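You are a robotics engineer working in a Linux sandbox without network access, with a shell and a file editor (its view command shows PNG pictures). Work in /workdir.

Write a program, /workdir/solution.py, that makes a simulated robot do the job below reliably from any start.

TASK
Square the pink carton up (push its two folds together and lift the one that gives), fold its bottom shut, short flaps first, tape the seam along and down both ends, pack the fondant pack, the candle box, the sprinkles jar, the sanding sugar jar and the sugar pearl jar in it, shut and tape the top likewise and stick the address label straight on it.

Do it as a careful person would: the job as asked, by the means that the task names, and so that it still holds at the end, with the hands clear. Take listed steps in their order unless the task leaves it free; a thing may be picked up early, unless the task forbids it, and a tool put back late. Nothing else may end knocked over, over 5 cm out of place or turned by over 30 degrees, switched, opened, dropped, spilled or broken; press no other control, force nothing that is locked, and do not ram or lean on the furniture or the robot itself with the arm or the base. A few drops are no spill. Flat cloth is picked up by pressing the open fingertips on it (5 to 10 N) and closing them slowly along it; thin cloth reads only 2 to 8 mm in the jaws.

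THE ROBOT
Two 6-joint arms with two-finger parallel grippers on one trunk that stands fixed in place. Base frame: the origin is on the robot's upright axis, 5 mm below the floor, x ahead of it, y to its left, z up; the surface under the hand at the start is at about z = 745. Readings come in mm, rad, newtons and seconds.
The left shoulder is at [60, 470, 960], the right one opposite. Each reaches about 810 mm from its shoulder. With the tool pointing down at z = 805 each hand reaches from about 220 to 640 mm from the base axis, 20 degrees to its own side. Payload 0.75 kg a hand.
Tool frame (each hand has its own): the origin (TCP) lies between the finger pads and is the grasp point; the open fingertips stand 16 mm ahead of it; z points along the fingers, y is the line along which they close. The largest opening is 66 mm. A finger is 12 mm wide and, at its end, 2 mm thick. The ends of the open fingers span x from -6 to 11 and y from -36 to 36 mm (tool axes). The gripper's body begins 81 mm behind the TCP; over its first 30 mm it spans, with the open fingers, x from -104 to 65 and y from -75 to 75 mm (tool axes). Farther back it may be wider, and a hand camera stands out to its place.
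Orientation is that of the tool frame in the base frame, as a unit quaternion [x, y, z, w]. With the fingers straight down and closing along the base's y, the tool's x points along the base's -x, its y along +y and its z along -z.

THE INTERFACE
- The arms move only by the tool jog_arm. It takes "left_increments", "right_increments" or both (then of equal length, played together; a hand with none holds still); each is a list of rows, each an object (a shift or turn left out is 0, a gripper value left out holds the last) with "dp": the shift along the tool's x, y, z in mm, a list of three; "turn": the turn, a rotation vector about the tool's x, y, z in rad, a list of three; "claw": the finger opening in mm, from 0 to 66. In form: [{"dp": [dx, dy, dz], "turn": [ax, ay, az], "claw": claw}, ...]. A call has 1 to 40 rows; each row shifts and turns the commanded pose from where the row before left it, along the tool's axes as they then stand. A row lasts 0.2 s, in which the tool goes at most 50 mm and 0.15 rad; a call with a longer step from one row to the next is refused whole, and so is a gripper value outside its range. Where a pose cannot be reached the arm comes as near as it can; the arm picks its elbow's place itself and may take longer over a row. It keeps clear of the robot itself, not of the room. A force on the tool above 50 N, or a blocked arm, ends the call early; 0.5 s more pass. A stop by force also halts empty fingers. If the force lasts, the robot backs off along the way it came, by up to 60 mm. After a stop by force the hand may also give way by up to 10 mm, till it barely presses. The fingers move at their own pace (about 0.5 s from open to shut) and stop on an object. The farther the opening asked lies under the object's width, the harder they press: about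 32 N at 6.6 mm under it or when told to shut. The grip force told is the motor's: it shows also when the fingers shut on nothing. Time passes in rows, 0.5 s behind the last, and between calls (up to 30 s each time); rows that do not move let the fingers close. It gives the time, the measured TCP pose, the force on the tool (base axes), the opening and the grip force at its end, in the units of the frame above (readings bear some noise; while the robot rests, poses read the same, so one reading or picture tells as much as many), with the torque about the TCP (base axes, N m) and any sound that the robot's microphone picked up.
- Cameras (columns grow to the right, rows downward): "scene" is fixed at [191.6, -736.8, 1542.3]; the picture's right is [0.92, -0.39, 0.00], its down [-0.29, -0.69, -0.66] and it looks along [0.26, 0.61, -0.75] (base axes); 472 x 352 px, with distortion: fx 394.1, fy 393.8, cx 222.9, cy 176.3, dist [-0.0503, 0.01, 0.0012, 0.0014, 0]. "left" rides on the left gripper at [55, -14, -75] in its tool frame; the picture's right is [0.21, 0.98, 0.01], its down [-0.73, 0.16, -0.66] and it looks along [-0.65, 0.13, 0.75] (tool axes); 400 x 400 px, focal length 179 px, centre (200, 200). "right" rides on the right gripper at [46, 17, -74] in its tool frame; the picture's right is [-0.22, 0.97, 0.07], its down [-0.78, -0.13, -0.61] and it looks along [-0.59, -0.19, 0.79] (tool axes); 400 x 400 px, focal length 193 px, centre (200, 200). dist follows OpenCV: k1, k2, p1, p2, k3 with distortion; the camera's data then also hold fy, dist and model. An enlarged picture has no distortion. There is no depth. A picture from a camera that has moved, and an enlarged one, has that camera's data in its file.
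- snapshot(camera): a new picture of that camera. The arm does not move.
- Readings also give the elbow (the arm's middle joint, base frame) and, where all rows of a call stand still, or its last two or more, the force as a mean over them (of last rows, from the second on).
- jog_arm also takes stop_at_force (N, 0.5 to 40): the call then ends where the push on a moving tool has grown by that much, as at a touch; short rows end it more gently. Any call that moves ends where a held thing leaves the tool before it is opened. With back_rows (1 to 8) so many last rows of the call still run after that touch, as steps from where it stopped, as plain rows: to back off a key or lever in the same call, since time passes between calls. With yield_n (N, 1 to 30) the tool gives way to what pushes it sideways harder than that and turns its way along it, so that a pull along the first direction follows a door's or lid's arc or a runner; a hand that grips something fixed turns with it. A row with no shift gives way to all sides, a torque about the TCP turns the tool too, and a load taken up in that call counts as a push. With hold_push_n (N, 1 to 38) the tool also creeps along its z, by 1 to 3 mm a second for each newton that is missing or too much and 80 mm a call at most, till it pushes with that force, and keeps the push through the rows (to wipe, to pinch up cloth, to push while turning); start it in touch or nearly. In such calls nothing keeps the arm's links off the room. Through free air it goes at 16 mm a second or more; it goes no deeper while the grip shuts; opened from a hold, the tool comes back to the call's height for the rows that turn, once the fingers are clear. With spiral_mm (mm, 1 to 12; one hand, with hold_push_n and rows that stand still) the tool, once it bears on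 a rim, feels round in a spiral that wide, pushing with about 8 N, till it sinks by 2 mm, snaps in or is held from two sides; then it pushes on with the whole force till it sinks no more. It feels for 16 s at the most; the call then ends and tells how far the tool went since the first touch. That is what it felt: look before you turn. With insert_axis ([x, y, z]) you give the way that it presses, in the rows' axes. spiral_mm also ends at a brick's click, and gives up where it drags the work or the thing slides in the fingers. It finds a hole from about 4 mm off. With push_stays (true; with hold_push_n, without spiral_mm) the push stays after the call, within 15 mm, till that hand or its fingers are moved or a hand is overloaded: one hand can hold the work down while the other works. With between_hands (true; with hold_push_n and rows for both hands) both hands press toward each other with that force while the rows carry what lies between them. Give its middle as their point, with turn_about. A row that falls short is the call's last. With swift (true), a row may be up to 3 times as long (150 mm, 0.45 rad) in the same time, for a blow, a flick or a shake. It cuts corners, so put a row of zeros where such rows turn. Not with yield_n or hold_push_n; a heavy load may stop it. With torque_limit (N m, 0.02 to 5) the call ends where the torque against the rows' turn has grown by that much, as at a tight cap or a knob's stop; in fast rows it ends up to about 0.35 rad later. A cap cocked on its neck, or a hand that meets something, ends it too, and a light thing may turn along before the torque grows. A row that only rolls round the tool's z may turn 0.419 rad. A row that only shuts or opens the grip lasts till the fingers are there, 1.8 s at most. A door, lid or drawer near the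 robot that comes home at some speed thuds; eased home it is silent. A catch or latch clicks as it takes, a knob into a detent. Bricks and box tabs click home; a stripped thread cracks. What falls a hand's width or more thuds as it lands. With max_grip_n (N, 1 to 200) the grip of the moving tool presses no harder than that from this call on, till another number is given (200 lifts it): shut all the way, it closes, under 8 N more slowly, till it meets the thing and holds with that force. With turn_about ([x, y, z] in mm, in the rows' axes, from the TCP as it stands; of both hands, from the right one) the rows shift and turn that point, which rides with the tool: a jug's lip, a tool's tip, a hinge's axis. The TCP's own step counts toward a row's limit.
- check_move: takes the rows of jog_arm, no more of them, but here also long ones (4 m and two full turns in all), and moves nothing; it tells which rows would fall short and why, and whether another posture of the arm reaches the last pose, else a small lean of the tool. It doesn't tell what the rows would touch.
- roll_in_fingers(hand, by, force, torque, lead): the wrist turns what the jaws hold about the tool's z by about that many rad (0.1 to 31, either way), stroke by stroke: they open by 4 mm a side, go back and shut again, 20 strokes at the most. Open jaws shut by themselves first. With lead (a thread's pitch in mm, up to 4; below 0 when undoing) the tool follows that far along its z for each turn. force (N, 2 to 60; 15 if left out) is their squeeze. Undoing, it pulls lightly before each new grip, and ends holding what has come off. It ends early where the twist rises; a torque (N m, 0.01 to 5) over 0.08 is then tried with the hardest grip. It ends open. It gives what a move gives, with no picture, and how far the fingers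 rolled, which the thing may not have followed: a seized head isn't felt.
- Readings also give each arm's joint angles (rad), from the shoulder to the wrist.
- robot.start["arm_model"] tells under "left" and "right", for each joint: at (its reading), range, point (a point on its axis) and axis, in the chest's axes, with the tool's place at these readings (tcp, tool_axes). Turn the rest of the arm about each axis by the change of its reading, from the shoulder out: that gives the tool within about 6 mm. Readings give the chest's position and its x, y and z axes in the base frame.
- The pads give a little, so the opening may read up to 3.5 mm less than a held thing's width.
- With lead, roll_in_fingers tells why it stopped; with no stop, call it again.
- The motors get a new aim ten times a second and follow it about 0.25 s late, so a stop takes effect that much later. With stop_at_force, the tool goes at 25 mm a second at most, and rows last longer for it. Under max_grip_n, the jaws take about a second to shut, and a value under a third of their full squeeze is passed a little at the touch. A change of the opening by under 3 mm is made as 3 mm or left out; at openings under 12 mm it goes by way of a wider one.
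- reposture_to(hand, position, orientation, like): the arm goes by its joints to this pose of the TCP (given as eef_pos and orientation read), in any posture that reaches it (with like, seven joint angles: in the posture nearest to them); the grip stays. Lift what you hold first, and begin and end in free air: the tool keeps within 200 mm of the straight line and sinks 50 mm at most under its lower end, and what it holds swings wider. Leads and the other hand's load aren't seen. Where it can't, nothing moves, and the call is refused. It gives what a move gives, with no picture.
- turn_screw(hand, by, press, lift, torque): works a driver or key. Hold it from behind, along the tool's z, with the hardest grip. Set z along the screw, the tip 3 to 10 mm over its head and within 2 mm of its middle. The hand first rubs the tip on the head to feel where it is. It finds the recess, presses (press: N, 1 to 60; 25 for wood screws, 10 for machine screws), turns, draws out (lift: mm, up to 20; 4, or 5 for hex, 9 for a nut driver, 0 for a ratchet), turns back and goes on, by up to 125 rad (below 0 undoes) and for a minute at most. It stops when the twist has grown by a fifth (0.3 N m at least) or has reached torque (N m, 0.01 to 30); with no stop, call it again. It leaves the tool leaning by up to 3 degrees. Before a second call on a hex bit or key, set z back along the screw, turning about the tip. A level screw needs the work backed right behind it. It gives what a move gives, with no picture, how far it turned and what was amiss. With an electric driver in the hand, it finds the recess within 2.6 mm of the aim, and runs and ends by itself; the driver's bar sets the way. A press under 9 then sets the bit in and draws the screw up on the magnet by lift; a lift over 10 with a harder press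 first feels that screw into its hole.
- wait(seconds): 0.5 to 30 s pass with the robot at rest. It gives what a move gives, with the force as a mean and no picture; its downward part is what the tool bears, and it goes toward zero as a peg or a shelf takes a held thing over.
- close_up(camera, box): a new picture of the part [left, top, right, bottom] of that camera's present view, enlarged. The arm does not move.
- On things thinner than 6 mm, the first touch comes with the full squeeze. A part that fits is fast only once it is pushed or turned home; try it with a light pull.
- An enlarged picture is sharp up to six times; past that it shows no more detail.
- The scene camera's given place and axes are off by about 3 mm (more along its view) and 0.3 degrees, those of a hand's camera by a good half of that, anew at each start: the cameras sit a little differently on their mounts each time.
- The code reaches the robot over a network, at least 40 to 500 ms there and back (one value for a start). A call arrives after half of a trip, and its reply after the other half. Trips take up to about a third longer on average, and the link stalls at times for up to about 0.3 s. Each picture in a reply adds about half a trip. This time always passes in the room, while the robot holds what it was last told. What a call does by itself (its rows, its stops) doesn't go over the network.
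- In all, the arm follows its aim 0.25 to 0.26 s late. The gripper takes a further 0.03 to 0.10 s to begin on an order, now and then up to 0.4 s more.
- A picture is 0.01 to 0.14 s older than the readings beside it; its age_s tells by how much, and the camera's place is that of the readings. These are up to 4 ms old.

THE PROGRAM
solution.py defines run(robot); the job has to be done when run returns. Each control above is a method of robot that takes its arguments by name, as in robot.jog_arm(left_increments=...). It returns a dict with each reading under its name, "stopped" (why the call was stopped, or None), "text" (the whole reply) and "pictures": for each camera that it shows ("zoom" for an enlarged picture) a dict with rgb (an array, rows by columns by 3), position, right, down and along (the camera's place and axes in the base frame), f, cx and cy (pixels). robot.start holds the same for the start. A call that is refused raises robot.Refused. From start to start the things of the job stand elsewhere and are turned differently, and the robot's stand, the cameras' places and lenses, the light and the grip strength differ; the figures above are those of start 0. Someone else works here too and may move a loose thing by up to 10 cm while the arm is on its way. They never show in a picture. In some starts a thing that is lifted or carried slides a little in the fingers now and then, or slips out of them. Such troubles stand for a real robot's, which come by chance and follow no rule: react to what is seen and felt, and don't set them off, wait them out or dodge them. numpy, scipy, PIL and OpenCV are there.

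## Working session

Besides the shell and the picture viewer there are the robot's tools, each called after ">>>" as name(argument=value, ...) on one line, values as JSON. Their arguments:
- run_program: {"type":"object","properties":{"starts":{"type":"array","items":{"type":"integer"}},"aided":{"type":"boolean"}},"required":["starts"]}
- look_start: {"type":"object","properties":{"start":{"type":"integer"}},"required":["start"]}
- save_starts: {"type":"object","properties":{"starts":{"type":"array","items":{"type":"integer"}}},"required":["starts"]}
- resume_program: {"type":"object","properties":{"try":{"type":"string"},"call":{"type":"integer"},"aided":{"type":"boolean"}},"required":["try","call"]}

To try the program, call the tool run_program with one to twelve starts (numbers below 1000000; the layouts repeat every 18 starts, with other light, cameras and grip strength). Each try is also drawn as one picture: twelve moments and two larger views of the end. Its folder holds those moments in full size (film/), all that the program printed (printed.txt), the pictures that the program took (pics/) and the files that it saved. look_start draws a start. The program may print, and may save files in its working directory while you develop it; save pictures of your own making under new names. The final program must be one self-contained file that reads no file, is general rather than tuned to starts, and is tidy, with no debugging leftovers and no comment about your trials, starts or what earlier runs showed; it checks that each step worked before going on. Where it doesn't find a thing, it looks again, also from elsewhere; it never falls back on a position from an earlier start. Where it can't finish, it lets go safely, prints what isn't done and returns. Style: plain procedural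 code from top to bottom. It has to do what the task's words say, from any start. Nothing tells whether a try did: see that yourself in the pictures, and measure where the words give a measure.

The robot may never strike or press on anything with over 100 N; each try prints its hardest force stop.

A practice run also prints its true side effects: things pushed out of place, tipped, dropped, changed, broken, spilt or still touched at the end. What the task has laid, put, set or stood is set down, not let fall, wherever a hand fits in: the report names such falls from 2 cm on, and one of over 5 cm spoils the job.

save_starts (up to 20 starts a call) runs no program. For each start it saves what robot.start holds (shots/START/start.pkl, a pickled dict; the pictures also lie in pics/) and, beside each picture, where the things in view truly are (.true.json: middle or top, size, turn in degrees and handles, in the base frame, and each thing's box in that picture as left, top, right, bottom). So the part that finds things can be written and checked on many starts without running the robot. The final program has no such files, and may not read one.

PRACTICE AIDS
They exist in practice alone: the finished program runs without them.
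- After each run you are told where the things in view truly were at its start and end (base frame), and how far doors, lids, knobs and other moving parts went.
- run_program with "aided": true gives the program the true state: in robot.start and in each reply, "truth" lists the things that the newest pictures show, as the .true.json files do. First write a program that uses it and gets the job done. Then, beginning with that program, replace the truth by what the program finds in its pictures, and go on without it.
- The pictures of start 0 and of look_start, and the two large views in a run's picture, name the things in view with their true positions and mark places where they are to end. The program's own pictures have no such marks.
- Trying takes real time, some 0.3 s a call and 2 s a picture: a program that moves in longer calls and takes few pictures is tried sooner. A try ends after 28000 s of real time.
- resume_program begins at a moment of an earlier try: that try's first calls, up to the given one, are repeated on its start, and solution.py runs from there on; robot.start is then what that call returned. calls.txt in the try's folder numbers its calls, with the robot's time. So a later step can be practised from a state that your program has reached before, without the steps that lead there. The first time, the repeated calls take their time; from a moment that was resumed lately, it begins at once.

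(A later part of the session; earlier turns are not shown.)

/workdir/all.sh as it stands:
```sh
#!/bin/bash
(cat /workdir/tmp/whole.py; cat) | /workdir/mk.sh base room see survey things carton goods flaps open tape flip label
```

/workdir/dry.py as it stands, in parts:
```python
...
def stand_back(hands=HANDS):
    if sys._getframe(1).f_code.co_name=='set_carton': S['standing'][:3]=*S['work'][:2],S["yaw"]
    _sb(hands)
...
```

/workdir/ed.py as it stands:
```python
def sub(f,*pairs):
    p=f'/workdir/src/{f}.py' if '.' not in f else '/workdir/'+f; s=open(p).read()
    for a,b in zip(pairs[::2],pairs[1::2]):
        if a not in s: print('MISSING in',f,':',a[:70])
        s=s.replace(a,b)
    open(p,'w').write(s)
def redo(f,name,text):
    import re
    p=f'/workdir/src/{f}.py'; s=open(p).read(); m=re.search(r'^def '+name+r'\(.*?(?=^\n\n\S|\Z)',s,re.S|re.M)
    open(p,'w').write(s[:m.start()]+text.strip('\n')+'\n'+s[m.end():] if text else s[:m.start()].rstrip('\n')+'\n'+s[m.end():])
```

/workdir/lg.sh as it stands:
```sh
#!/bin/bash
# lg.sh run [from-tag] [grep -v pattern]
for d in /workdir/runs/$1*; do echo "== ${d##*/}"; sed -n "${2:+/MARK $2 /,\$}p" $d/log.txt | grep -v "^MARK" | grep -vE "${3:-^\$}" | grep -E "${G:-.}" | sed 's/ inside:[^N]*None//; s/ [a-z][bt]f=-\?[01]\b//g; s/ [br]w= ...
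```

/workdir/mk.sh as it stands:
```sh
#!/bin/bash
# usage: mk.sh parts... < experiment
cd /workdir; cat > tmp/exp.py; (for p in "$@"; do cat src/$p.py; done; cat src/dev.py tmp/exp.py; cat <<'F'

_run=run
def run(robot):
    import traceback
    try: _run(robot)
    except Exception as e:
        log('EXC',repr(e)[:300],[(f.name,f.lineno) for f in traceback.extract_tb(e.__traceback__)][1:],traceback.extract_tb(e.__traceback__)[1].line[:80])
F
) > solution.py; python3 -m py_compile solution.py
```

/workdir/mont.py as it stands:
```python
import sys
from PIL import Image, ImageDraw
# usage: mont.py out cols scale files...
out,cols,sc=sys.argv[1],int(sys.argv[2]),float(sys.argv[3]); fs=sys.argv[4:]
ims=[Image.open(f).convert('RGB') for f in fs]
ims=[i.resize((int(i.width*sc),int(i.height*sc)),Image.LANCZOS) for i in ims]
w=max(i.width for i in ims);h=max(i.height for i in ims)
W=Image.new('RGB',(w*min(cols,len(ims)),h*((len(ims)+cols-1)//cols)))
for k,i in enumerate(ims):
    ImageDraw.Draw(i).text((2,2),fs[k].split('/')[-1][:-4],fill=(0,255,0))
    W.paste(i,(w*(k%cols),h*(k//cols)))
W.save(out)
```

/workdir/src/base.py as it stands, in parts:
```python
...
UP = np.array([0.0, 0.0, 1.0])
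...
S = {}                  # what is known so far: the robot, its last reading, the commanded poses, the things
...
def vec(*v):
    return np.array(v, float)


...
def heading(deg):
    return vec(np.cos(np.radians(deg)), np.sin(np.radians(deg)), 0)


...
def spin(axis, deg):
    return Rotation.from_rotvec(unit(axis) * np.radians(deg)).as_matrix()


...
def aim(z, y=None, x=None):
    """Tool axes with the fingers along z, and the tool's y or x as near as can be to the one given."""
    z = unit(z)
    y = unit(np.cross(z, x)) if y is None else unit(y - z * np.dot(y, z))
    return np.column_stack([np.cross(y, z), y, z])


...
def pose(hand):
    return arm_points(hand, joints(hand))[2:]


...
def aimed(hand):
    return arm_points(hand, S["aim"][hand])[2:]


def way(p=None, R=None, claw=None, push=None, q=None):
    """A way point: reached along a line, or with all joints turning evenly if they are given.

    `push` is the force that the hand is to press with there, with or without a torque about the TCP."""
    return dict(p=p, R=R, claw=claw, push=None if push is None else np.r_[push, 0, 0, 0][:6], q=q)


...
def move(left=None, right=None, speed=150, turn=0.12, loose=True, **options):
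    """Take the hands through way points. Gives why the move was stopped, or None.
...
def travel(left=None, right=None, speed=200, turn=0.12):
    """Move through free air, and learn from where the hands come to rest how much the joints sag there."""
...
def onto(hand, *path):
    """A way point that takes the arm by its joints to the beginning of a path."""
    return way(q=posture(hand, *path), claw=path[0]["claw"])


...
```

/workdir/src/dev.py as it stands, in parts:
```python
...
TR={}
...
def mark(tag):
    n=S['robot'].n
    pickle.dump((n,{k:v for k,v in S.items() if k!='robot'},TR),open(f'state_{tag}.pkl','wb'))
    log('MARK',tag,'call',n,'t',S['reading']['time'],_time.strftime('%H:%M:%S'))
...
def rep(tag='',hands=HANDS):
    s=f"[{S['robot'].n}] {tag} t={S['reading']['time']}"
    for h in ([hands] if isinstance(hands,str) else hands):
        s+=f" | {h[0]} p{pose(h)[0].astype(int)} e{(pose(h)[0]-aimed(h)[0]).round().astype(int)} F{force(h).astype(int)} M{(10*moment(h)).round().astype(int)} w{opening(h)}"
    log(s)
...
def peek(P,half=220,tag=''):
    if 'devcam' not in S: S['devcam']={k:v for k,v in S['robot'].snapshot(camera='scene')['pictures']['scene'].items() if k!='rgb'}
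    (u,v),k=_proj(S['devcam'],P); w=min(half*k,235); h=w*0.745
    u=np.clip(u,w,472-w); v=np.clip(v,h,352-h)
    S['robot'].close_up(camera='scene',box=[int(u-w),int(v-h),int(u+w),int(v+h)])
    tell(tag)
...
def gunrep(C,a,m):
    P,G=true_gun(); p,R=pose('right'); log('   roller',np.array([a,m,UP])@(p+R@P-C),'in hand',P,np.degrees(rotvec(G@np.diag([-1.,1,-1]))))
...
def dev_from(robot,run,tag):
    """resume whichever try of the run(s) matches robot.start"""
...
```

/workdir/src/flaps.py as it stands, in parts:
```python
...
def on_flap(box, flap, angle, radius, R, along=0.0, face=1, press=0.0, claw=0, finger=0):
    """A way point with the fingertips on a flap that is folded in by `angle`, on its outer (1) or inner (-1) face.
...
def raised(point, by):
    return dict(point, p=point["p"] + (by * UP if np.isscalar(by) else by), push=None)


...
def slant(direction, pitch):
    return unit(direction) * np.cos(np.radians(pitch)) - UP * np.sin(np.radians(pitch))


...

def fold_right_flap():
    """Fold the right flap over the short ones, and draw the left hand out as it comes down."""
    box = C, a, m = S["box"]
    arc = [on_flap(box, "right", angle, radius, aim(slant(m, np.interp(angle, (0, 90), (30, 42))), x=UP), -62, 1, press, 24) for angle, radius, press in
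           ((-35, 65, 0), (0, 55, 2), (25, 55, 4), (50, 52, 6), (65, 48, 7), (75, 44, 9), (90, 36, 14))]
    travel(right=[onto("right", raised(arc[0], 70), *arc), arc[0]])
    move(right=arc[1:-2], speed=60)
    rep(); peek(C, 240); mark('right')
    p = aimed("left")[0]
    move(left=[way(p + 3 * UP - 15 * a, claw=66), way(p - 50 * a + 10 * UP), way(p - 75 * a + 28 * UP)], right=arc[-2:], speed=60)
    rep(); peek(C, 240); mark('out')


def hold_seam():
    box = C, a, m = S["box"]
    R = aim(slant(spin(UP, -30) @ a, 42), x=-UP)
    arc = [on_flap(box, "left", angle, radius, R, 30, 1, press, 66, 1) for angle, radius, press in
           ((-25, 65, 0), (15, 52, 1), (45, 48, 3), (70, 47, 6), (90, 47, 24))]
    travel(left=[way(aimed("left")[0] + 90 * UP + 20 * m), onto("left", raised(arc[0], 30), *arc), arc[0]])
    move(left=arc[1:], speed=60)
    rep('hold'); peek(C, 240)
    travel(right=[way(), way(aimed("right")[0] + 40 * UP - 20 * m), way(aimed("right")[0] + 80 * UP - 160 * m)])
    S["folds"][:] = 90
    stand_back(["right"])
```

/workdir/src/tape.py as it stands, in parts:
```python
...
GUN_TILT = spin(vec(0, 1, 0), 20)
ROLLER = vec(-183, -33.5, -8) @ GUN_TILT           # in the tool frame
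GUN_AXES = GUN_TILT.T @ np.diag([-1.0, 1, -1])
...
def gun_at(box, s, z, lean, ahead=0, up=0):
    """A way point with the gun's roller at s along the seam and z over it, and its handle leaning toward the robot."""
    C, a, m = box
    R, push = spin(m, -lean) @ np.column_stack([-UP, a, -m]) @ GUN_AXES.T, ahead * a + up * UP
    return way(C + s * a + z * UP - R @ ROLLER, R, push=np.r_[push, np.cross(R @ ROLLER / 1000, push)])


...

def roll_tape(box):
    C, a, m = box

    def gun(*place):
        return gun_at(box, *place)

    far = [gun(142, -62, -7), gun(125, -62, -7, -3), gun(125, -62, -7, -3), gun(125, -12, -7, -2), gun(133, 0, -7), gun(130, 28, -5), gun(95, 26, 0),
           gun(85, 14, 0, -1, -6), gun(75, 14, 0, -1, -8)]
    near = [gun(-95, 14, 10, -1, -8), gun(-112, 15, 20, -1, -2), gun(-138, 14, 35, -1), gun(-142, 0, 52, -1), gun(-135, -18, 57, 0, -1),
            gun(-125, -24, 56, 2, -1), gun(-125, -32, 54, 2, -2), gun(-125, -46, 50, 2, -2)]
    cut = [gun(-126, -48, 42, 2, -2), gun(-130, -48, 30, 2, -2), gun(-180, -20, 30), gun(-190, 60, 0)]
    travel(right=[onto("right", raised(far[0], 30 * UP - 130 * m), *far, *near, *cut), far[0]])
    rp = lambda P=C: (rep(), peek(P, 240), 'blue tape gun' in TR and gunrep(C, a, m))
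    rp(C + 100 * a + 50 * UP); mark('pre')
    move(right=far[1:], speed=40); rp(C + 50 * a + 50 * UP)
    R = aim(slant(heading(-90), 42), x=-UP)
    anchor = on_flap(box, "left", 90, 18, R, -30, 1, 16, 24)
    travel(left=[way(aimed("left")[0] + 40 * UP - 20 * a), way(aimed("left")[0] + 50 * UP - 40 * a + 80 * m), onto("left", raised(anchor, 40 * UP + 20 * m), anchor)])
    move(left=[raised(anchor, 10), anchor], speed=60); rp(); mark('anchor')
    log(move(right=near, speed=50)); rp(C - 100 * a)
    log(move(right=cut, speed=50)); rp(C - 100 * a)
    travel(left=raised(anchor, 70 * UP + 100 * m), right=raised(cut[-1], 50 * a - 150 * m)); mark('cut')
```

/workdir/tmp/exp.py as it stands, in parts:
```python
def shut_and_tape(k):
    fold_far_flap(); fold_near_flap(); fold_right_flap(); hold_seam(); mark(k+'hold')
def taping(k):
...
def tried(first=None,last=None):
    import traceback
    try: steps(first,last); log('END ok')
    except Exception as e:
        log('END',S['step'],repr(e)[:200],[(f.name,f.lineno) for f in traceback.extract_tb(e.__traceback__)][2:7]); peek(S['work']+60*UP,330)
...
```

View /workdir/tmp/a.png

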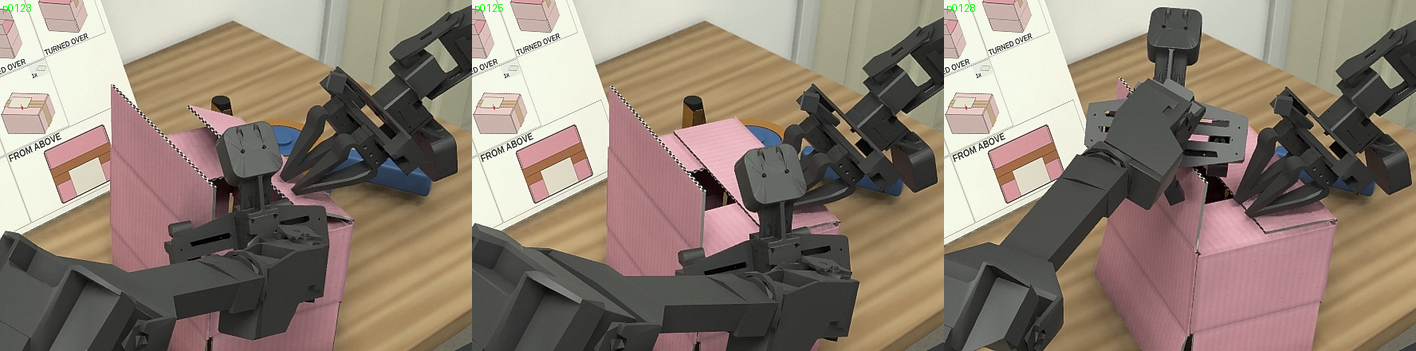

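```bash
cd /workdir && python3 - <<'E'
from ed import *
redo('flaps','fold_right_flap','''def fold_right_flap():
    """Fold the right flap over the short ones, and draw the left hand out as it comes down.

    The upper finger ends on the flap and the lower one at the wall, where it keeps the carton from sliding."""
    box = C, a, m = S["box"]
    arc = [on_flap(box, "right", angle, radius, aim(slant(m, 48), x=-a), -62, 1, press, 66, 1) for angle, radius, press in
           ((-35, 65, 0), (0, 58, 2), (25, 58, 4), (50, 56, 5), (65, 50, 6), (75, 47, 8), (90, 45, 11))]
    travel(right=[onto("right", raised(arc[0], 70), *arc), arc[0]])
    move(right=arc[1:-2], speed=60)
    rep(); peek(C, 240); mark('right')
    p = aimed("left")[0]
    move(left=[way(p + 3 * UP - 15 * a, claw=66), way(p - 50 * a + 10 * UP), way(p - 75 * a + 28 * UP)], right=arc[-2:], speed=60)
    rep(); peek(C, 240); mark('out')
''')
redo('flaps','hold_seam','''def hold_seam():
    """Crease the left flap opposite the right hand, then hold both long flaps down with the open left hand."""
    box = C, a, m = S["box"]
    crease = [on_flap(box, "left", angle, 58, aim(slant(spin(UP, -55) @ a, 42), x=-UP), -52, 1, press) for angle, press in
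              ((-30, 0), (0, 1), (25, 3), (50, 4), (70, 5), (90, 7))]
    hold = [on_flap(box, "left", angle, 47, aim(slant(spin(UP, -30) @ a, 42), x=-UP), 30, 1, press, 66, 1) for angle, press in
            ((35, 0), (65, 3), (90, 22))]
    travel(left=[way(aimed("left")[0] + 60 * UP + 40 * m), onto("left", raised(crease[0], 45), *crease), crease[0]])
    move(left=crease[1:], speed=60)
    rep('crease'); peek(C, 240)
    travel(left=[raised(crease[3], 10), raised(crease[2], 20), onto("left", raised(hold[0], 35), *hold)])
    move(left=hold, speed=60)
    rep('hold'); peek(C, 240)
    travel(right=[way(), way(aimed("right")[0] + 30 * UP - 30 * m), way(aimed("right")[0] + 80 * UP - 140 * m)])
    S["folds"][:] = 90
    stand_back(["right"])
''')
E
./lg.sh 092_start0 laid | sed -n 2,22p; ./all.sh <<'E'
def run(robot): dev_from(robot,'092_start','set'); tried('bshut')
E
python3 -W ignore dry.py 6
```

```text
slide 58.0 16.0 [[394.0, -280.0, -84.0], [409.0, -280.0, -82.0], [425.0, -280.0, -79.0]]
slide 58.0 16.0 [[394.0, -280.0, -84.0], [409.0, -280.0, -82.0], [425.0, -280.0, -79.0]]
[103] carton [394 -280 -84] err [-0.9 0.5 -0 ] 2 in 0.92 out 0.00 [71 67 44]
[105] press | r p[396 -313 773] e[0 0 -2] F[1 0 16] w65.6
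[106] slid | r p[431 -310 773] e[-1 2 -1] F[-13 -3 16] w64.9
[111] carton [426 -277 -78] err [-1.1 -0.2 -0.3] 2 in 0.93 out 0.00 [78 59 46]
slide 57.0 16.0 [[426.0, -277.0, -78.0], [426.0, -279.0, -78.0], [425.0, -280.0, -79.0]]
[114] carton [426 -277 -78] err [-1.1 0 -0.3] 2 in 0.86 out 0.00 [75 39 46]
at 8.153469797074763
push 12 354
[127] TRUE lw=36 carton:[414 -197 747] y-77 t0
[128] 100 | l p[383 -84 758] e[-1 0 -1] F[5 -4 -2] w0.0 | r p[423 -257 914] e[3 -2 -1] F[-7 -11 1] w66.0
[129] TRUE lw=108 carton:[420 -218 750] y-77 t1
[132] 135 | l p[357 34 947] e[-1 2 -2] F[7 -7 -3] w0.0 | r p[414 -217 874] e[3 -8 4] F[-12 -13 23] w64.9
[133] TRUE lw=135 carton:[422 -245 747] y-79 t0
[139] carton [419 -243 -78 89] err [-0.3 -0.7 0.8] 90 in 0.88 out 0.01 [81 57 32]
[141] pinch | r p[304 -242 908] e[4 6 6] F[-3 -5 9] w9.9
[142] tipped | r p[473 -199 992] e[3 -2 -1] F[-12 -8 -3] w2.4
[143] TRUE lw=89 carton:[329 -243 872] y-78 t90
[149] carton [401 -233 -78 88 3 1 1 -1] err [0.4 0.2 -0.5] 88 in 0.88 out 0.00 [64 78 80]
[149] TRUE lw=88 carton:[329 -243 871] y-78 t90
HIT ttape:roll_tape r platform | 6 0
```

>>> resume_program(try="092_start6", call=98, aided=true)

```text
start 6: the program ran to its end; ended at 316 s after 71 calls; force stops 0; side effects: none; picture: runs/093_start6/film.png
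truly, at the start (base frame, mm): pink carton middle [432.0, -75.0, 740.0], turned -91.0 degrees; fondant pack middle [306.0, 216.0, 754.0], turned 5.0 degrees; pink carton inside top [387.0, -74.0, 817.0], turned -91.0 degrees; candle box middle [445.0, 245.0, 751.0], turned 86.0 degrees; sprinkles jar middle [333.0, 128.0, 772.0], turned -109.0 degrees; sanding sugar jar middle [458.0, 92.0, 772.0], turned 113.0 degrees; sugar pearl jar middle [368.0, 320.0, 772.0], turned 46.0 degrees; address label middle [582.0, 206.0, 813.0], turned -80.0 degrees; pink carton left bottom flap middle [348.0, -38.0, 747.0], turned to 0.0 degrees (shut 90.0, open 0.0); pink carton front bottom flap middle [343.0, -73.0, 740.0], turned to 0.0 degrees (shut 90.0, open 0.0); pink carton back bottom flap middle [339.0, -223.0, 749.0], turned to 0.0 degrees (shut 90.0, open 0.0); pink carton left wall middle [433.0, -40.0, 747.0], turned to 2.0 degrees (shut 90.0, open 0.0); pink carton back wall middle [428.0, -225.0, 749.0], turned to 178.0 degrees (shut 90.0, open 0.0); pink carton left top flap middle [518.0, -42.0, 747.0], turned to 0.0 degrees (shut 90.0, open 0.0); pink carton front top flap middle [521.0, -78.0, 740.0], turned to 0.0 degrees (shut 90.0, open 0.0); label feeder middle [608.0, 210.0, 776.0], turned -80.0 degrees
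truly, at the end (base frame, mm): pink carton middle [291.0, 14.0, 865.0], turned -55.0 degrees; fondant pack middle [304.0, 228.0, 754.0], turned 7.0 degrees; pink carton inside top [353.0, 59.0, 909.0], turned -55.0 degrees; candle box middle [445.0, 245.0, 751.0], turned 86.0 degrees; sprinkles jar middle [294.0, 182.0, 772.0], turned -82.0 degrees; sanding sugar jar middle [458.0, 92.0, 772.0], turned 113.0 degrees; sugar pearl jar middle [368.0, 320.0, 772.0], turned 46.0 degrees; address label middle [582.0, 206.0, 813.0], turned -80.0 degrees; pink carton back bottom flap middle [392.0, 85.0, 938.0], turned to 53.2 degrees (shut 90.0, open 0.0); pink carton left bottom flap middle [311.0, 118.0, 913.0], turned to 87.2 degrees (shut 90.0, open 0.0); pink carton front bottom flap middle [314.0, 31.0, 940.0], turned to 49.3 degrees (shut 90.0, open 0.0); pink carton left wall middle [289.0, 149.0, 865.0], turned to 89.6 degrees (shut 90.0, open 0.0); pink carton back wall middle [416.0, 102.0, 865.0], turned to 90.4 degrees (shut 90.0, open 0.0); pink carton right bottom flap middle [397.0, -2.0, 912.0], turned to 88.6 degrees (shut 90.0, open 0.0); pink carton right wall middle [419.0, -33.0, 865.0], turned to 89.6 degrees (shut 90.0, open 0.0); pink carton left top flap middle [289.0, 149.0, 780.0], turned to 0.8 degrees (shut 90.0, open 0.0)
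truly, parts that move: pink carton left bottom flap turns from 90 (shut) to 0 (open) degrees: 0 at the start, -0.6 to 104.4 on the way, 87.2 at the end; pink carton front bottom flap turns from 90 (shut) to 0 (open) degrees: 0 at the start, -1.5 to 90.3 on the way, 49.3 at the end; pink carton back bottom flap turns from 90 (shut) to 0 (open) degrees: 0 at the start, -3.5 to 90.4 on the way, 53.2 at the end; pink carton left wall turns from 90 (shut) to 0 (open) degrees: 2 at the start, 2 to 135 on the way, 89.6 at the end; pink carton back wall turns from 90 (shut) to 0 (open) degrees: 178 at the start, 45 to 178 on the way, 90.4 at the end; pink carton left top flap turns from 90 (shut) to 0 (open) degrees: 0 at the start, 0 to 0.8 on the way, 0.8 at the end; pink carton front top flap turns from 90 (shut) to 0 (open) degrees: 0 at the start, -2.3 to 1.4 on the way, -1.2 at the end; pink carton back top flap turns from 90 (shut) to 0 (open) degrees: 0 at the start, -0.6 to 2 on the way, 0.5 at the end
```

```bash
cd /workdir && ./lg.sh 093 fork "seen|roller|None"
```

```text
== 093_start6
[122] | l p[371 -95 915] e[11 3 -2] F[1 -4 19] w65.1 | r p[345 -212 932] e[1 0 5] F[0 -4 14] w65.9
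[124] | l p[289 -75 939] e[1 2 -6] F[2 -13 -4] w65.9 | r p[341 -211 904] e[-2 1 -2] F[1 0 12] w65.9
[127] crease | l p[370 -124 934] e[-4 -4 6] F[-1 4 14] w0.0 | r p[342 -212 904] e[-1 -1 -2] F[0 -1 11] w65.9
[130] hold | l p[426 -160 934] e[0 -2 6] F[0 -1 19] w65.9 | r p[343 -212 904] e[-1 -1 -2] F[0 0 11] w65.9
[137] carton [424 -164 -13 90 90 90 90 90] err [0.1 1.3 -0 ] 90 in 0.96 out 0.01 [23 87 43]
swing 83.2787378521456 [-50 100 -45]
[140] restate right [5 2 -39 -4 15 0] [4 -10 -16 -1 5 -1]
[144] gun | r p[549 -467 760] e[-2 0 -2] F[6 1 6] w22.0
[146] | l p[426 -161 934] e[0 -2 6] F[-2 7 18] w65.9 | r p[616 -198 1020] e[0 0 0] F[-13 -2 0] w21.7
 [148] heard: rip
[148] | l p[426 -161 934] e[0 -2 6] F[-3 7 18] w65.9 | r p[537 -185 1092] e[6 -4 -20] F[14 1 -7] w21.8
 [150] heard: rip
[151] | l p[404 -91 934] e[-3 -3 6] F[9 -9 24] w24.1 | r p[532 -178 1090] e[1 2 -22] F[6 0 -8] w21.8
[154] | l p[405 -87 929] e[-3 1 1] F[5 -1 23] w23.4 | r p[195 -102 1012] e[7 -1 0] F[-7 -6 1] w21.8
[156] | l p[405 -87 929] e[-2 1 1] F[4 -3 23] w23.4 | r p[275 -124 1162] e[2 -4 5] F[0 1 -12] w21.8
[159] restate right [-24 -18 0 -2 32 4] [-5 -15 -4 12 9 0]
[164] TRUE bbf=53 fbf=49 lbf=87 rbf=89 lw=90 carton:[291 14 865] y-55 t90
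[168] carton [469 -120 -20 90 90 89 90 90] err [120.9 -178.3 34.9] 90 in 0.34 out 0.32 [4 3 6]
[168] carton [350 58 -55 91 86 90 90 92] err [1.7 -1.1 -0.1] 90 in 0.90 out 0.09 [17 30 65]
END flip Failed('the carton does not stand as it should') [('turn_over', 1514), ('see_carton', 887)]
far=111 fork=119 right=123 out=125 bhold=133 bshut=133 pre=147 anchor=152 cut=159 btaped=164 btape=164 
```

```bash
cd /workdir && sed -i 's/ for k in (.pink carton.,.inside.,.blue tape gun.):/ for k in ("pink carton","blue tape gun"):/' src/dev.py; G='TRUE|roller' ./lg.sh 093 fork; R=runs/093_start6; python3 mont.py tmp/a.png 3 1 $R/p0147.png $R/p0149.png $R/p0152.png
```

```text
== 093_start6
[123] TRUE fbf=60 lbf=104 rbf=102 btf=2 lw=87 carton:[415 -239 865] y-13 t90
[125] TRUE fbf=90 lbf=90 rbf=90 lw=89 carton:[412 -237 865] y-12 t90
[128] TRUE bbf=90 fbf=90 lbf=90 rbf=90 lw=90 carton:[412 -239 865] y-12 t90
[131] TRUE bbf=90 fbf=90 lbf=90 rbf=90 lw=90 carton:[412 -240 865] y-13 t90
[137] TRUE bbf=90 fbf=90 lbf=90 rbf=90 lw=90 carton:[412 -241 865] y-13 t90
[147] TRUE bbf=90 fbf=90 lbf=90 lw=90 carton:[412 -241 865] y-13 t90 pe gun:[633 -212 965] y179 t88
 roller [145.2 -5.5 -79.8] in hand [-176 -25.3 -75.1] [1.2 -20.3 0.8]
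[149] TRUE bbf=90 fbf=90 lbf=90 lw=90 carton:[377 -233 865] y-14 t90 pe gun:[563 -202 1038] y-66 t88
 roller [97.2 -9.3 -16.5] in hand [-179.8 -16.9 -74.4] [0.7 -20.1 -1.7]
[152] TRUE bbf=90 fbf=52 lbf=90 rbf=90 lw=89 carton:[339 -140 865] y-32 t90 pe gun:[556 -193 1035] y-108 t89
 roller [84.1 -0.6 -17.7] in hand [-180.7 -21.2 -70.2] [0.1 -19.1 -0.8]
[155] TRUE bbf=90 fbf=49 lbf=90 ftf=-2 lw=90 carton:[289 -37 865] y-62 t90 pe gun:[254 -126 992] y-18 t86
 roller [-104.1 -11.8 -51.1] in hand [-180.8 -27 -82.1] [2.7 -21.9 1.2]
[157] TRUE bbf=90 fbf=49 lbf=90 lw=90 carton:[289 -38 865] y-61 t90 pe gun:[300 -140 1109] y-136 t88
 roller [-178.9 -11.1 56.8] in hand [-173.2 -24.8 -81.4] [2.7 -22.2 1.4]
[164] TRUE bbf=53 fbf=49 lbf=87 rbf=89 lw=90 carton:[291 14 865] y-55 t90
[168] TRUE bbf=53 fbf=49 lbf=87 rbf=89 lw=90 carton:[291 14 865] y-55 t90
[168] TRUE bbf=53 fbf=49 lbf=87 rbf=89 lw=90 carton:[291 14 865] y-55 t90
[169] TRUE bbf=53 fbf=49 lbf=87 rbf=89 lw=90 carton:[291 14 865] y-55 t90
far=111 fork=119 right=123 out=125 bhold=133 bshut=133 pre=147 anchor=152 cut=159 btaped=164 btape=164 
```

View /workdir/tmp/a.png

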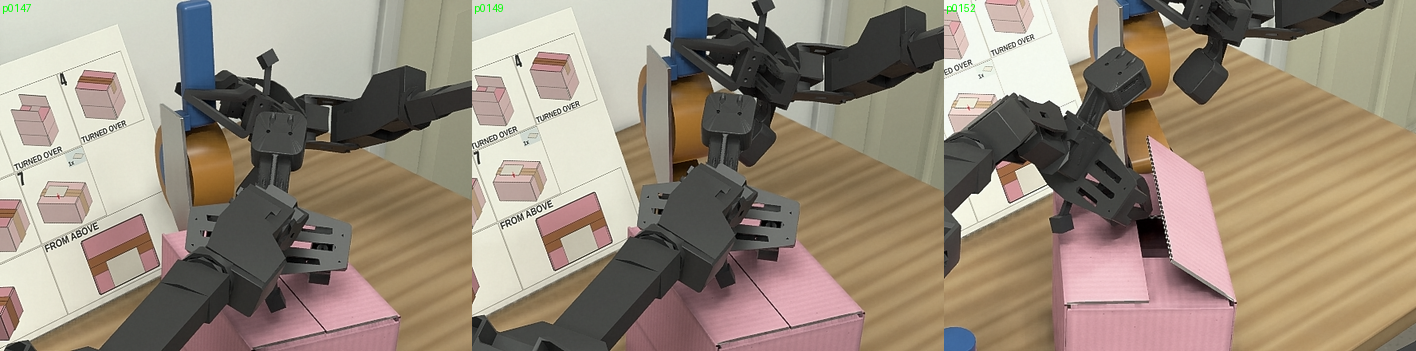

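```bash
cd /workdir && python3 - <<'E'
from ed import *
sub('tape','vec(-183, -33.5, -8) @ GUN_TILT','vec(-192, -32, -8) @ GUN_TILT')
redo('tape','roll_tape','''def roll_tape(box):
    """Lay the tape up the far end, along the seam and down the near end, and cut it there."""
    C, a, m = box
    far = [gun_at(box, *place) for place in ((144, -58, -7), (125, -58, -7, -2.5), (125, -58, -7, -2.5), (125, -12, -7, -2), (133, 0, -7), (130, 34, -5))]
    top = [gun_at(box, *place) for place in ((103, 38, 0), (82, 28, 0), (74, 14, 0, -1, -6), (66, 14, 0, -1, -8))]
    near = [gun_at(box, *place) for place in ((-95, 14, 10, -1, -8), (-112, 15, 20, -1, -2), (-138, 14, 35, -1), (-142, 0, 52, -1), (-135, -18, 57, 0, -1),
                                              (-125, -24, 56, 2, -1), (-125, -32, 54, 2, -2), (-125, -46, 50, 2, -2))]
    cut = [gun_at(box, *place) for place in ((-126, -48, 42, 2, -2), (-130, -48, 30, 2, -2), (-180, -20, 30), (-190, 60, 0))]
    travel(right=[onto("right", raised(far[0], 30 * UP - 130 * m), *far, *top, *near, *cut), raised(far[0], -30 * m)])
    travel(right=far[0], speed=60)
    rp = lambda P=C: (rep(), peek(P, 240), 'blue tape gun' in TR and gunrep(C, a, m))
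    rp(C + 100 * a + 50 * UP); mark('pre')
    move(right=far[1:3], speed=40); rp(C + 50 * a + 50 * UP)
    move(right=far[3:], speed=40)
    for _ in range(4):
        if pose("right")[0][2] < far[-1]["p"][2] - 5:
            travel(right=far[-1], speed=40)
    rp(C + 50 * a + 50 * UP)
    move(right=top, speed=40); rp(C + 50 * a + 50 * UP)
    anchor = on_flap(box, "left", 90, 18, aim(slant(heading(-90), 42), x=-UP), -30, 1, 16, 24)
    travel(left=[way(aimed("left")[0] + 40 * UP - 20 * a), way(aimed("left")[0] + 50 * UP - 40 * a + 80 * m), onto("left", raised(anchor, 40 * UP + 20 * m), anchor)])
    move(left=[raised(anchor, 10), anchor], speed=60); rp(); mark('anchor')
    move(right=near[:1], speed=50); rp(C - 100 * a)
    move(right=near[1:], speed=50); rp(C - 100 * a)
    move(right=cut, speed=50); rp(C - 100 * a)
    travel(left=raised(anchor, 70 * UP + 100 * m), right=raised(cut[-1], 50 * a - 150 * m)); mark('cut')
''')
sub('src/dev.py','("pink carton","blue tape gun")','("pink carton",)')
E
./all.sh <<'E'
def run(robot): dev_from(robot,'093_start','bshut'); tried('btape')
E
```

```text
(no output)
```

>>> resume_program(try="093_start6", call=133, aided=true)

```text
start 6: the program ran to its end; ended at 668 s after 250 calls; force stops 0; side effects: sanding sugar jar was let fall 3 cm into its place; picture: runs/094_start6/film.png
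truly, at the start (base frame, mm): pink carton middle [432.0, -75.0, 740.0], turned -91.0 degrees; fondant pack middle [306.0, 216.0, 754.0], turned 5.0 degrees; pink carton inside top [387.0, -74.0, 817.0], turned -91.0 degrees; candle box middle [445.0, 245.0, 751.0], turned 86.0 degrees; sprinkles jar middle [333.0, 128.0, 772.0], turned -109.0 degrees; sanding sugar jar middle [458.0, 92.0, 772.0], turned 113.0 degrees; sugar pearl jar middle [368.0, 320.0, 772.0], turned 46.0 degrees; address label middle [582.0, 206.0, 813.0], turned -80.0 degrees; pink carton left bottom flap middle [348.0, -38.0, 747.0], turned to 0.0 degrees (shut 90.0, open 0.0); pink carton front bottom flap middle [343.0, -73.0, 740.0], turned to 0.0 degrees (shut 90.0, open 0.0); pink carton back bottom flap middle [339.0, -223.0, 749.0], turned to 0.0 degrees (shut 90.0, open 0.0); pink carton left wall middle [433.0, -40.0, 747.0], turned to 2.0 degrees (shut 90.0, open 0.0); pink carton back wall middle [428.0, -225.0, 749.0], turned to 178.0 degrees (shut 90.0, open 0.0); pink carton left top flap middle [518.0, -42.0, 747.0], turned to 0.0 degrees (shut 90.0, open 0.0); pink carton front top flap middle [521.0, -78.0, 740.0], turned to 0.0 degrees (shut 90.0, open 0.0); label feeder middle [608.0, 210.0, 776.0], turned -80.0 degrees
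truly, at the end (base frame, mm): pink carton middle [495.0, -263.0, 791.0], turned 173.0 degrees; fondant pack middle [506.0, -191.0, 757.0], turned -98.0 degrees; pink carton inside top [504.0, -187.0, 746.0], turned 173.0 degrees; candle box middle [505.0, -192.0, 785.0], turned 84.0 degrees; sprinkles jar middle [582.0, -231.0, 779.0], turned -123.0 degrees; sanding sugar jar middle [592.0, -161.0, 779.0], turned 92.0 degrees; sugar pearl jar middle [441.0, -178.0, 779.0], turned 12.0 degrees; address label middle [582.0, 206.0, 813.0], turned -80.0 degrees; pink carton right top flap middle [369.0, -172.0, 868.0], turned to -36.8 degrees (shut 90.0, open 0.0); pink carton front top flap middle [492.0, -290.0, 868.0], turned to -46.2 degrees (shut 90.0, open 0.0); pink carton right wall middle [392.0, -174.0, 791.0], turned to 89.5 degrees (shut 90.0, open 0.0); pink carton back top flap middle [515.0, -79.0, 864.0], turned to -54.0 degrees (shut 90.0, open 0.0); pink carton right bottom flap middle [430.0, -178.0, 744.0], turned to 89.7 degrees (shut 90.0, open 0.0); pink carton left top flap middle [619.0, -200.0, 875.0], turned to -7.7 degrees (shut 90.0, open 0.0); pink carton back wall middle [511.0, -110.0, 791.0], turned to 90.5 degrees (shut 90.0, open 0.0); pink carton front bottom flap middle [499.0, -225.0, 740.0], turned to 90.0 degrees (shut 90.0, open 0.0)
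truly, parts that move: pink carton left bottom flap turns from 90 (shut) to 0 (open) degrees: 0 at the start, -0.6 to 104.4 on the way, 89.7 at the end; pink carton front bottom flap turns from 90 (shut) to 0 (open) degrees: 0 at the start, -1.5 to 90.3 on the way, 90 at the end; pink carton back bottom flap turns from 90 (shut) to 0 (open) degrees: 0 at the start, -1.2 to 90.3 on the way, 90 at the end; pink carton left wall turns from 90 (shut) to 0 (open) degrees: 2 at the start, 2 to 89.7 on the way, 89.5 at the end; pink carton back wall turns from 90 (shut) to 0 (open) degrees: 178 at the start, 90.3 to 178 on the way, 90.5 at the end; pink carton left top flap turns from 90 (shut) to 0 (open) degrees: 0 at the start, -15.8 to 0 on the way, -7.7 at the end; pink carton front top flap turns from 90 (shut) to 0 (open) degrees: 0 at the start, -46.4 to 1.4 on the way, -46.2 at the end; pink carton right bottom flap turns from 90 (shut) to 0 (open) degrees: -0 at the start, -0 to 156.8 on the way, 89.7 at the end
```

```bash
cd /workdir && X='s/ [a-z]bf=\(89\|9[01]\)//g' ./lg.sh 094 "" "seen|None|restate"
```

```text
== 094_start6
[137] carton [424 -164 -13 90 89 90 90 90] err [-0.1 1.2 -0.1] 90 in 0.96 out 0.01 [23 87 44]
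[137] TRUE lw=90 carton:[412 -241 865] y-13 t90
swing 81.96993128069968 [-50 100 -45]
[144] gun | r p[551 -468 761] e[0 -1 -1] F[1 0 4] w21.8
[147] | l p[426 -161 934] e[0 -2 6] F[-2 7 19] w65.9 | r p[620 -203 1042] e[0 0 0] F[-13 -3 0] w21.7
[148] TRUE lw=90 carton:[412 -241 865] y-13 t90
 roller [150.1 -3.7 -59.8] in hand [-177.4 -25.2 -74.4] [-0.1 -20.4 0.5]
[149] | l p[426 -161 934] e[0 -2 6] F[-4 7 18] w65.9 | r p[602 -197 1036] e[1 0 -7] F[18 1 -11] w21.8
[150] TRUE lw=90 carton:[411 -240 865] y-13 t90
 roller [132 -1.3 -67.3] in hand [-179.3 -19.3 -74.1] [0.3 -20 -1.2]
[155] | l p[426 -161 934] e[0 -2 6] F[-2 7 17] w65.9 | r p[601 -195 1137] e[0 0 0] F[0 0 -9] w21.8
[156] TRUE lw=90 carton:[411 -240 865] y-13 t90
 roller [144.6 2.6 31.8] in hand [-179.3 -18.8 -73.3] [-0.2 -19.9 -1.4]
 [157] heard: rip
[157] | l p[426 -161 934] e[0 -2 6] F[-3 7 18] w65.9 | r p[521 -179 1125] e[0 -1 5] F[8 1 3] w21.8
[158] TRUE lw=90 carton:[411 -240 865] y-13 t90
 roller [77 -1 16.7] in hand [-179 -21.7 -75.4] [1.2 -20.3 -0.4]
[160] | l p[405 -88 934] e[-3 0 6] F[1 -1 22] w23.9 | r p[520 -178 1125] e[-1 0 4] F[9 1 4] w21.7
[161] TRUE lw=90 carton:[411 -240 865] y-13 t90
 roller [76.1 -1.2 16.7] in hand [-178.6 -21.4 -75.6] [1.2 -20.3 -0.5]
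 [162] heard: rip, rip, rip
[162] | l p[405 -88 934] e[-3 0 6] F[-6 6 21] w23.9 | r p[330 -137 1125] e[-1 -3 2] F[6 2 2] w21.7
[163] TRUE lw=90 carton:[411 -240 865] y-13 t90
 roller [-86 -2.3 16.9] in hand [-179.1 -21.1 -73 ] [-0.4 -20.1 -0.7]
 [164] heard: rip
[164] | l p[405 -88 934] e[-3 0 6] F[-4 6 22] w23.9 | r p[181 -98 1016] e[1 1 0] F[-7 -3 1] w21.8
[165] TRUE lw=90 carton:[412 -240 865] y-13 t90
 roller [-122.4 -3.6 -50.2] in hand [-181.1 -31.2 -77.3] [-0.5 -21.2 1.8]
 [166] heard: snap
[166] | l p[405 -88 934] e[-3 0 6] F[-4 7 20] w23.9 | r p[270 -124 1170] e[-2 -4 3] F[0 0 -12] w21.8
[167] TRUE lw=90 carton:[412 -239 865] y-13 t90
 roller [-186.6 -8.5 65.2] in hand [-173.9 -28.7 -77.7] [1.8 -21.2 2.2]
[174] TRUE lw=90 carton:[413 -209 865] y-15 t90
[178] carton [427 -133 -15 90 88 88 82 88] err [-0.5 0.3 -0.1] 90 in 0.73 out 0.02 [86 82 89]
[178] TRUE lw=90 carton:[413 -209 865] y-15 t90
[180] | l p[454 -39 931] e[2 3 -8] F[-11 23 3] w0.0 | r p[400 -220 937] e[-2 4 -2] F[-5 -11 -7] w65.9
[181] TRUE lw=90 carton:[414 -205 960] y-17 t93
[182] | l p[445 -70 933] e[6 4 -6] F[-1 17 1] w0.0 | r p[387 -250 939] e[-3 5 0] F[2 -9 -7] w65.9
[183] TRUE lw=90 carton:[400 -236 919] y164 t92
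[184] | l p[440 -69 817] e[6 8 1] F[0 17 9] w0.0 | r p[390 -248 812] e[2 6 5] F[-8 -15 13] w65.9
[185] TRUE lw=90 carton:[404 -234 791] y164 t90
[191] carton [416 -160 -15 90 3 1 1 1] err [-0.4 -0.1 -0.2] 90 in 0.83 out 0.01 [98 88 108]
[191] TRUE carton:[403 -235 791] y165 t90
[195] carton [416 -160 -15 90 4 1 1 2] err [-0.5 0 -0 ] 90 in 0.83 out 0.01 [98 90 109]
[195] TRUE carton:[403 -235 791] y165 t90
[203] carton [413 -166 -14 90 2 -56 1 -47] err [-0.4 0.3 0.2] 90 in 0.86 out 0.02 [88 65 102]
[203] TRUE btf=-54 ftf=-46 carton:[401 -241 791] y166 t90
[210] carton [491 -197 -4 90 -37 -54 -37 -47] err [-0.8 0.7 0.1] 90 in 0.86 out 0.03 [88 91 86]
[210] TRUE btf=-54 ftf=-46 ltf=-10 rtf=-37 carton:[493 -275 791] y176 t90
[218] grip fondant pack | l p[301 218 766] e[2 2 -3] F[0 0 2] w46.1
shift fondant pack left 80 [275.1 27.5 769.7]
[221] put | l p[276 28 768] e[1 1 -2] F[2 -1 1] w45.9
[229] carton [491 -198 -4 91 -37 -55 -36 -46] err [-0.8 0.4 0.1] 90 in 0.85 out 0.02 [83 92 85]
[229] TRUE btf=-54 ftf=-46 ltf=-10 rtf=-37 carton:[493 -275 791] y176 t90
[236] grip fondant pack | r p[272 27 766] e[-2 -2 -3] F[-1 -2 2] w45.2
[239] put | r p[489 -204 778] e[-1 1 1] F[-2 -2 1] w45.2
[244] carton [492 -198 -4 91 -38 -56 -35 -47] err [0 0.2 -0 ] 90 in 0.82 out 0.02 [83 92 87]
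[244] TRUE btf=-54 ftf=-46 ltf=-10 rtf=-37 carton:[493 -275 791] y176 t90
[252] grip candle box | l p[439 246 764] e[0 0 -1] F[-2 1 3] w42.1
shift candle box left 80 [289.6 23.6 765.2]
[255] put | l p[289 23 765] e[-1 0 -1] F[1 -2 3] w42.1
[263] carton [492 -198 -4 91 -38 -55 -36 -47] err [-0.4 0.4 -0.1] 90 in 0.81 out 0.02 [82 90 86]
[263] TRUE btf=-54 ftf=-46 ltf=-10 rtf=-37 carton:[493 -275 791] y176 t90
[270] grip candle box | r p[290 23 760] e[1 -1 -4] F[-1 -4 2] w42.1
[273] put | r p[489 -202 802] e[-2 3 -2] F[0 0 4] w42.1
[278] carton [492 -197 -4 91 -38 -55 -35 -47] err [-0.5 0.5 -0 ] 90 in 0.80 out 0.02 [81 92 87]
[278] TRUE btf=-54 ftf=-46 ltf=-10 rtf=-37 carton:[493 -275 791] y176 t90
[286] grip red jar | l p[325 129 799] e[-1 1 -2] F[0 0 2] w42.6
shift red jar left 81 [260.6 31.4 800.8]
[289] put | l p[260 32 802] e[0 1 0] F[1 -2 2] w42.6
[298] carton [491 -198 -4 91 -37 -55 -36 -46] err [-0.6 0.3 0 ] 90 in 0.81 out 0.02 [84 90 84]
[298] TRUE btf=-54 ftf=-46 ltf=-10 rtf=-37 carton:[493 -275 791] y176 t90
[305] grip red jar | r p[257 28 799] e[1 -1 -1] F[0 -1 3] w43.3
[308] put | r p[566 -237 835] e[13 -2 27] F[-7 -7 18] w43.1
[313] carton [500 -191 -5 91 -38 -54 -36 -47] err [-0.2 0.5 -0 ] 90 in 0.78 out 0.02 [80 82 86]
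[313] TRUE btf=-54 ftf=-46 ltf=-9 rtf=-37 carton:[500 -269 791] y175 t90
[321] grip blue jar | l p[451 94 794] e[-1 1 -6] F[-2 2 1] w42.8
shift blue jar left 81 [260.6 31.4 799.8]
[324] put | l p[261 29 802] e[0 -2 1] F[1 -4 4] w42.8
[332] carton [500 -192 -5 91 -38 -55 -37 -47] err [-0.4 0.3 -0.1] 90 in 0.78 out 0.02 [77 71 87]
[332] TRUE btf=-54 ftf=-46 ltf=-9 rtf=-37 carton:[500 -269 791] y175 t90
[339] grip blue jar | r p[256 26 796] e[-3 -1 -3] F[2 5 2] w43.0
[342] put | r p[578 -160 835] e[12 1 28] F[10 4 22] w42.8
[347] carton [503 -186 -6 91 -37 -55 -36 -47] err [-0.3 -0.5 0.1] 90 in 0.75 out 0.02 [77 69 79]
[347] TRUE btf=-54 ftf=-46 ltf=-8 rtf=-37 carton:[501 -263 791] y174 t90
[355] grip white jar | l p[357 320 800] e[-4 0 -1] F[-2 0 2] w43.0
shift white jar left 81 [260.6 31.4 801.6]
[358] put | l p[260 30 800] e[0 -1 -2] F[1 -3 3] w43.0
[366] carton [503 -186 -6 91 -38 -55 -37 -47] err [-0.3 -0.5 0.2] 90 in 0.75 out 0.03 [83 79 80]
[366] TRUE btf=-54 ftf=-46 ltf=-8 rtf=-37 carton:[501 -263 791] y174 t90
[373] grip white jar | r p[261 29 798] e[-1 -1 -3] F[-4 -10 1] w43.3
[376] put | r p[436 -176 809] e[-3 2 0] F[0 0 2] w43.3
[382] carton [497 -186 -6 90 -37 -54 -39 -47] err [-0.4 0.2 0.1] 90 in 0.74 out 0.03 [86 96 82]
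[382] TRUE btf=-54 ftf=-46 ltf=-8 rtf=-37 carton:[495 -263 791] y173 t90
END erect Failed('the left arm does not reach [507 -98 904]') [('erect', 1150), ('onto', 356), ('posture', 351), ('course', 346), ('leg', 193)]
[383] TRUE btf=-54 ftf=-46 ltf=-8 rtf=-37 carton:[495 -263 791] y173 t90
pre=148 anchor=161 cut=168 btaped=174 btape=174 flip=187 set2=191 splay=206 fondant=240 candle=274 red=309 blue=343 white=377 pack=378 
```

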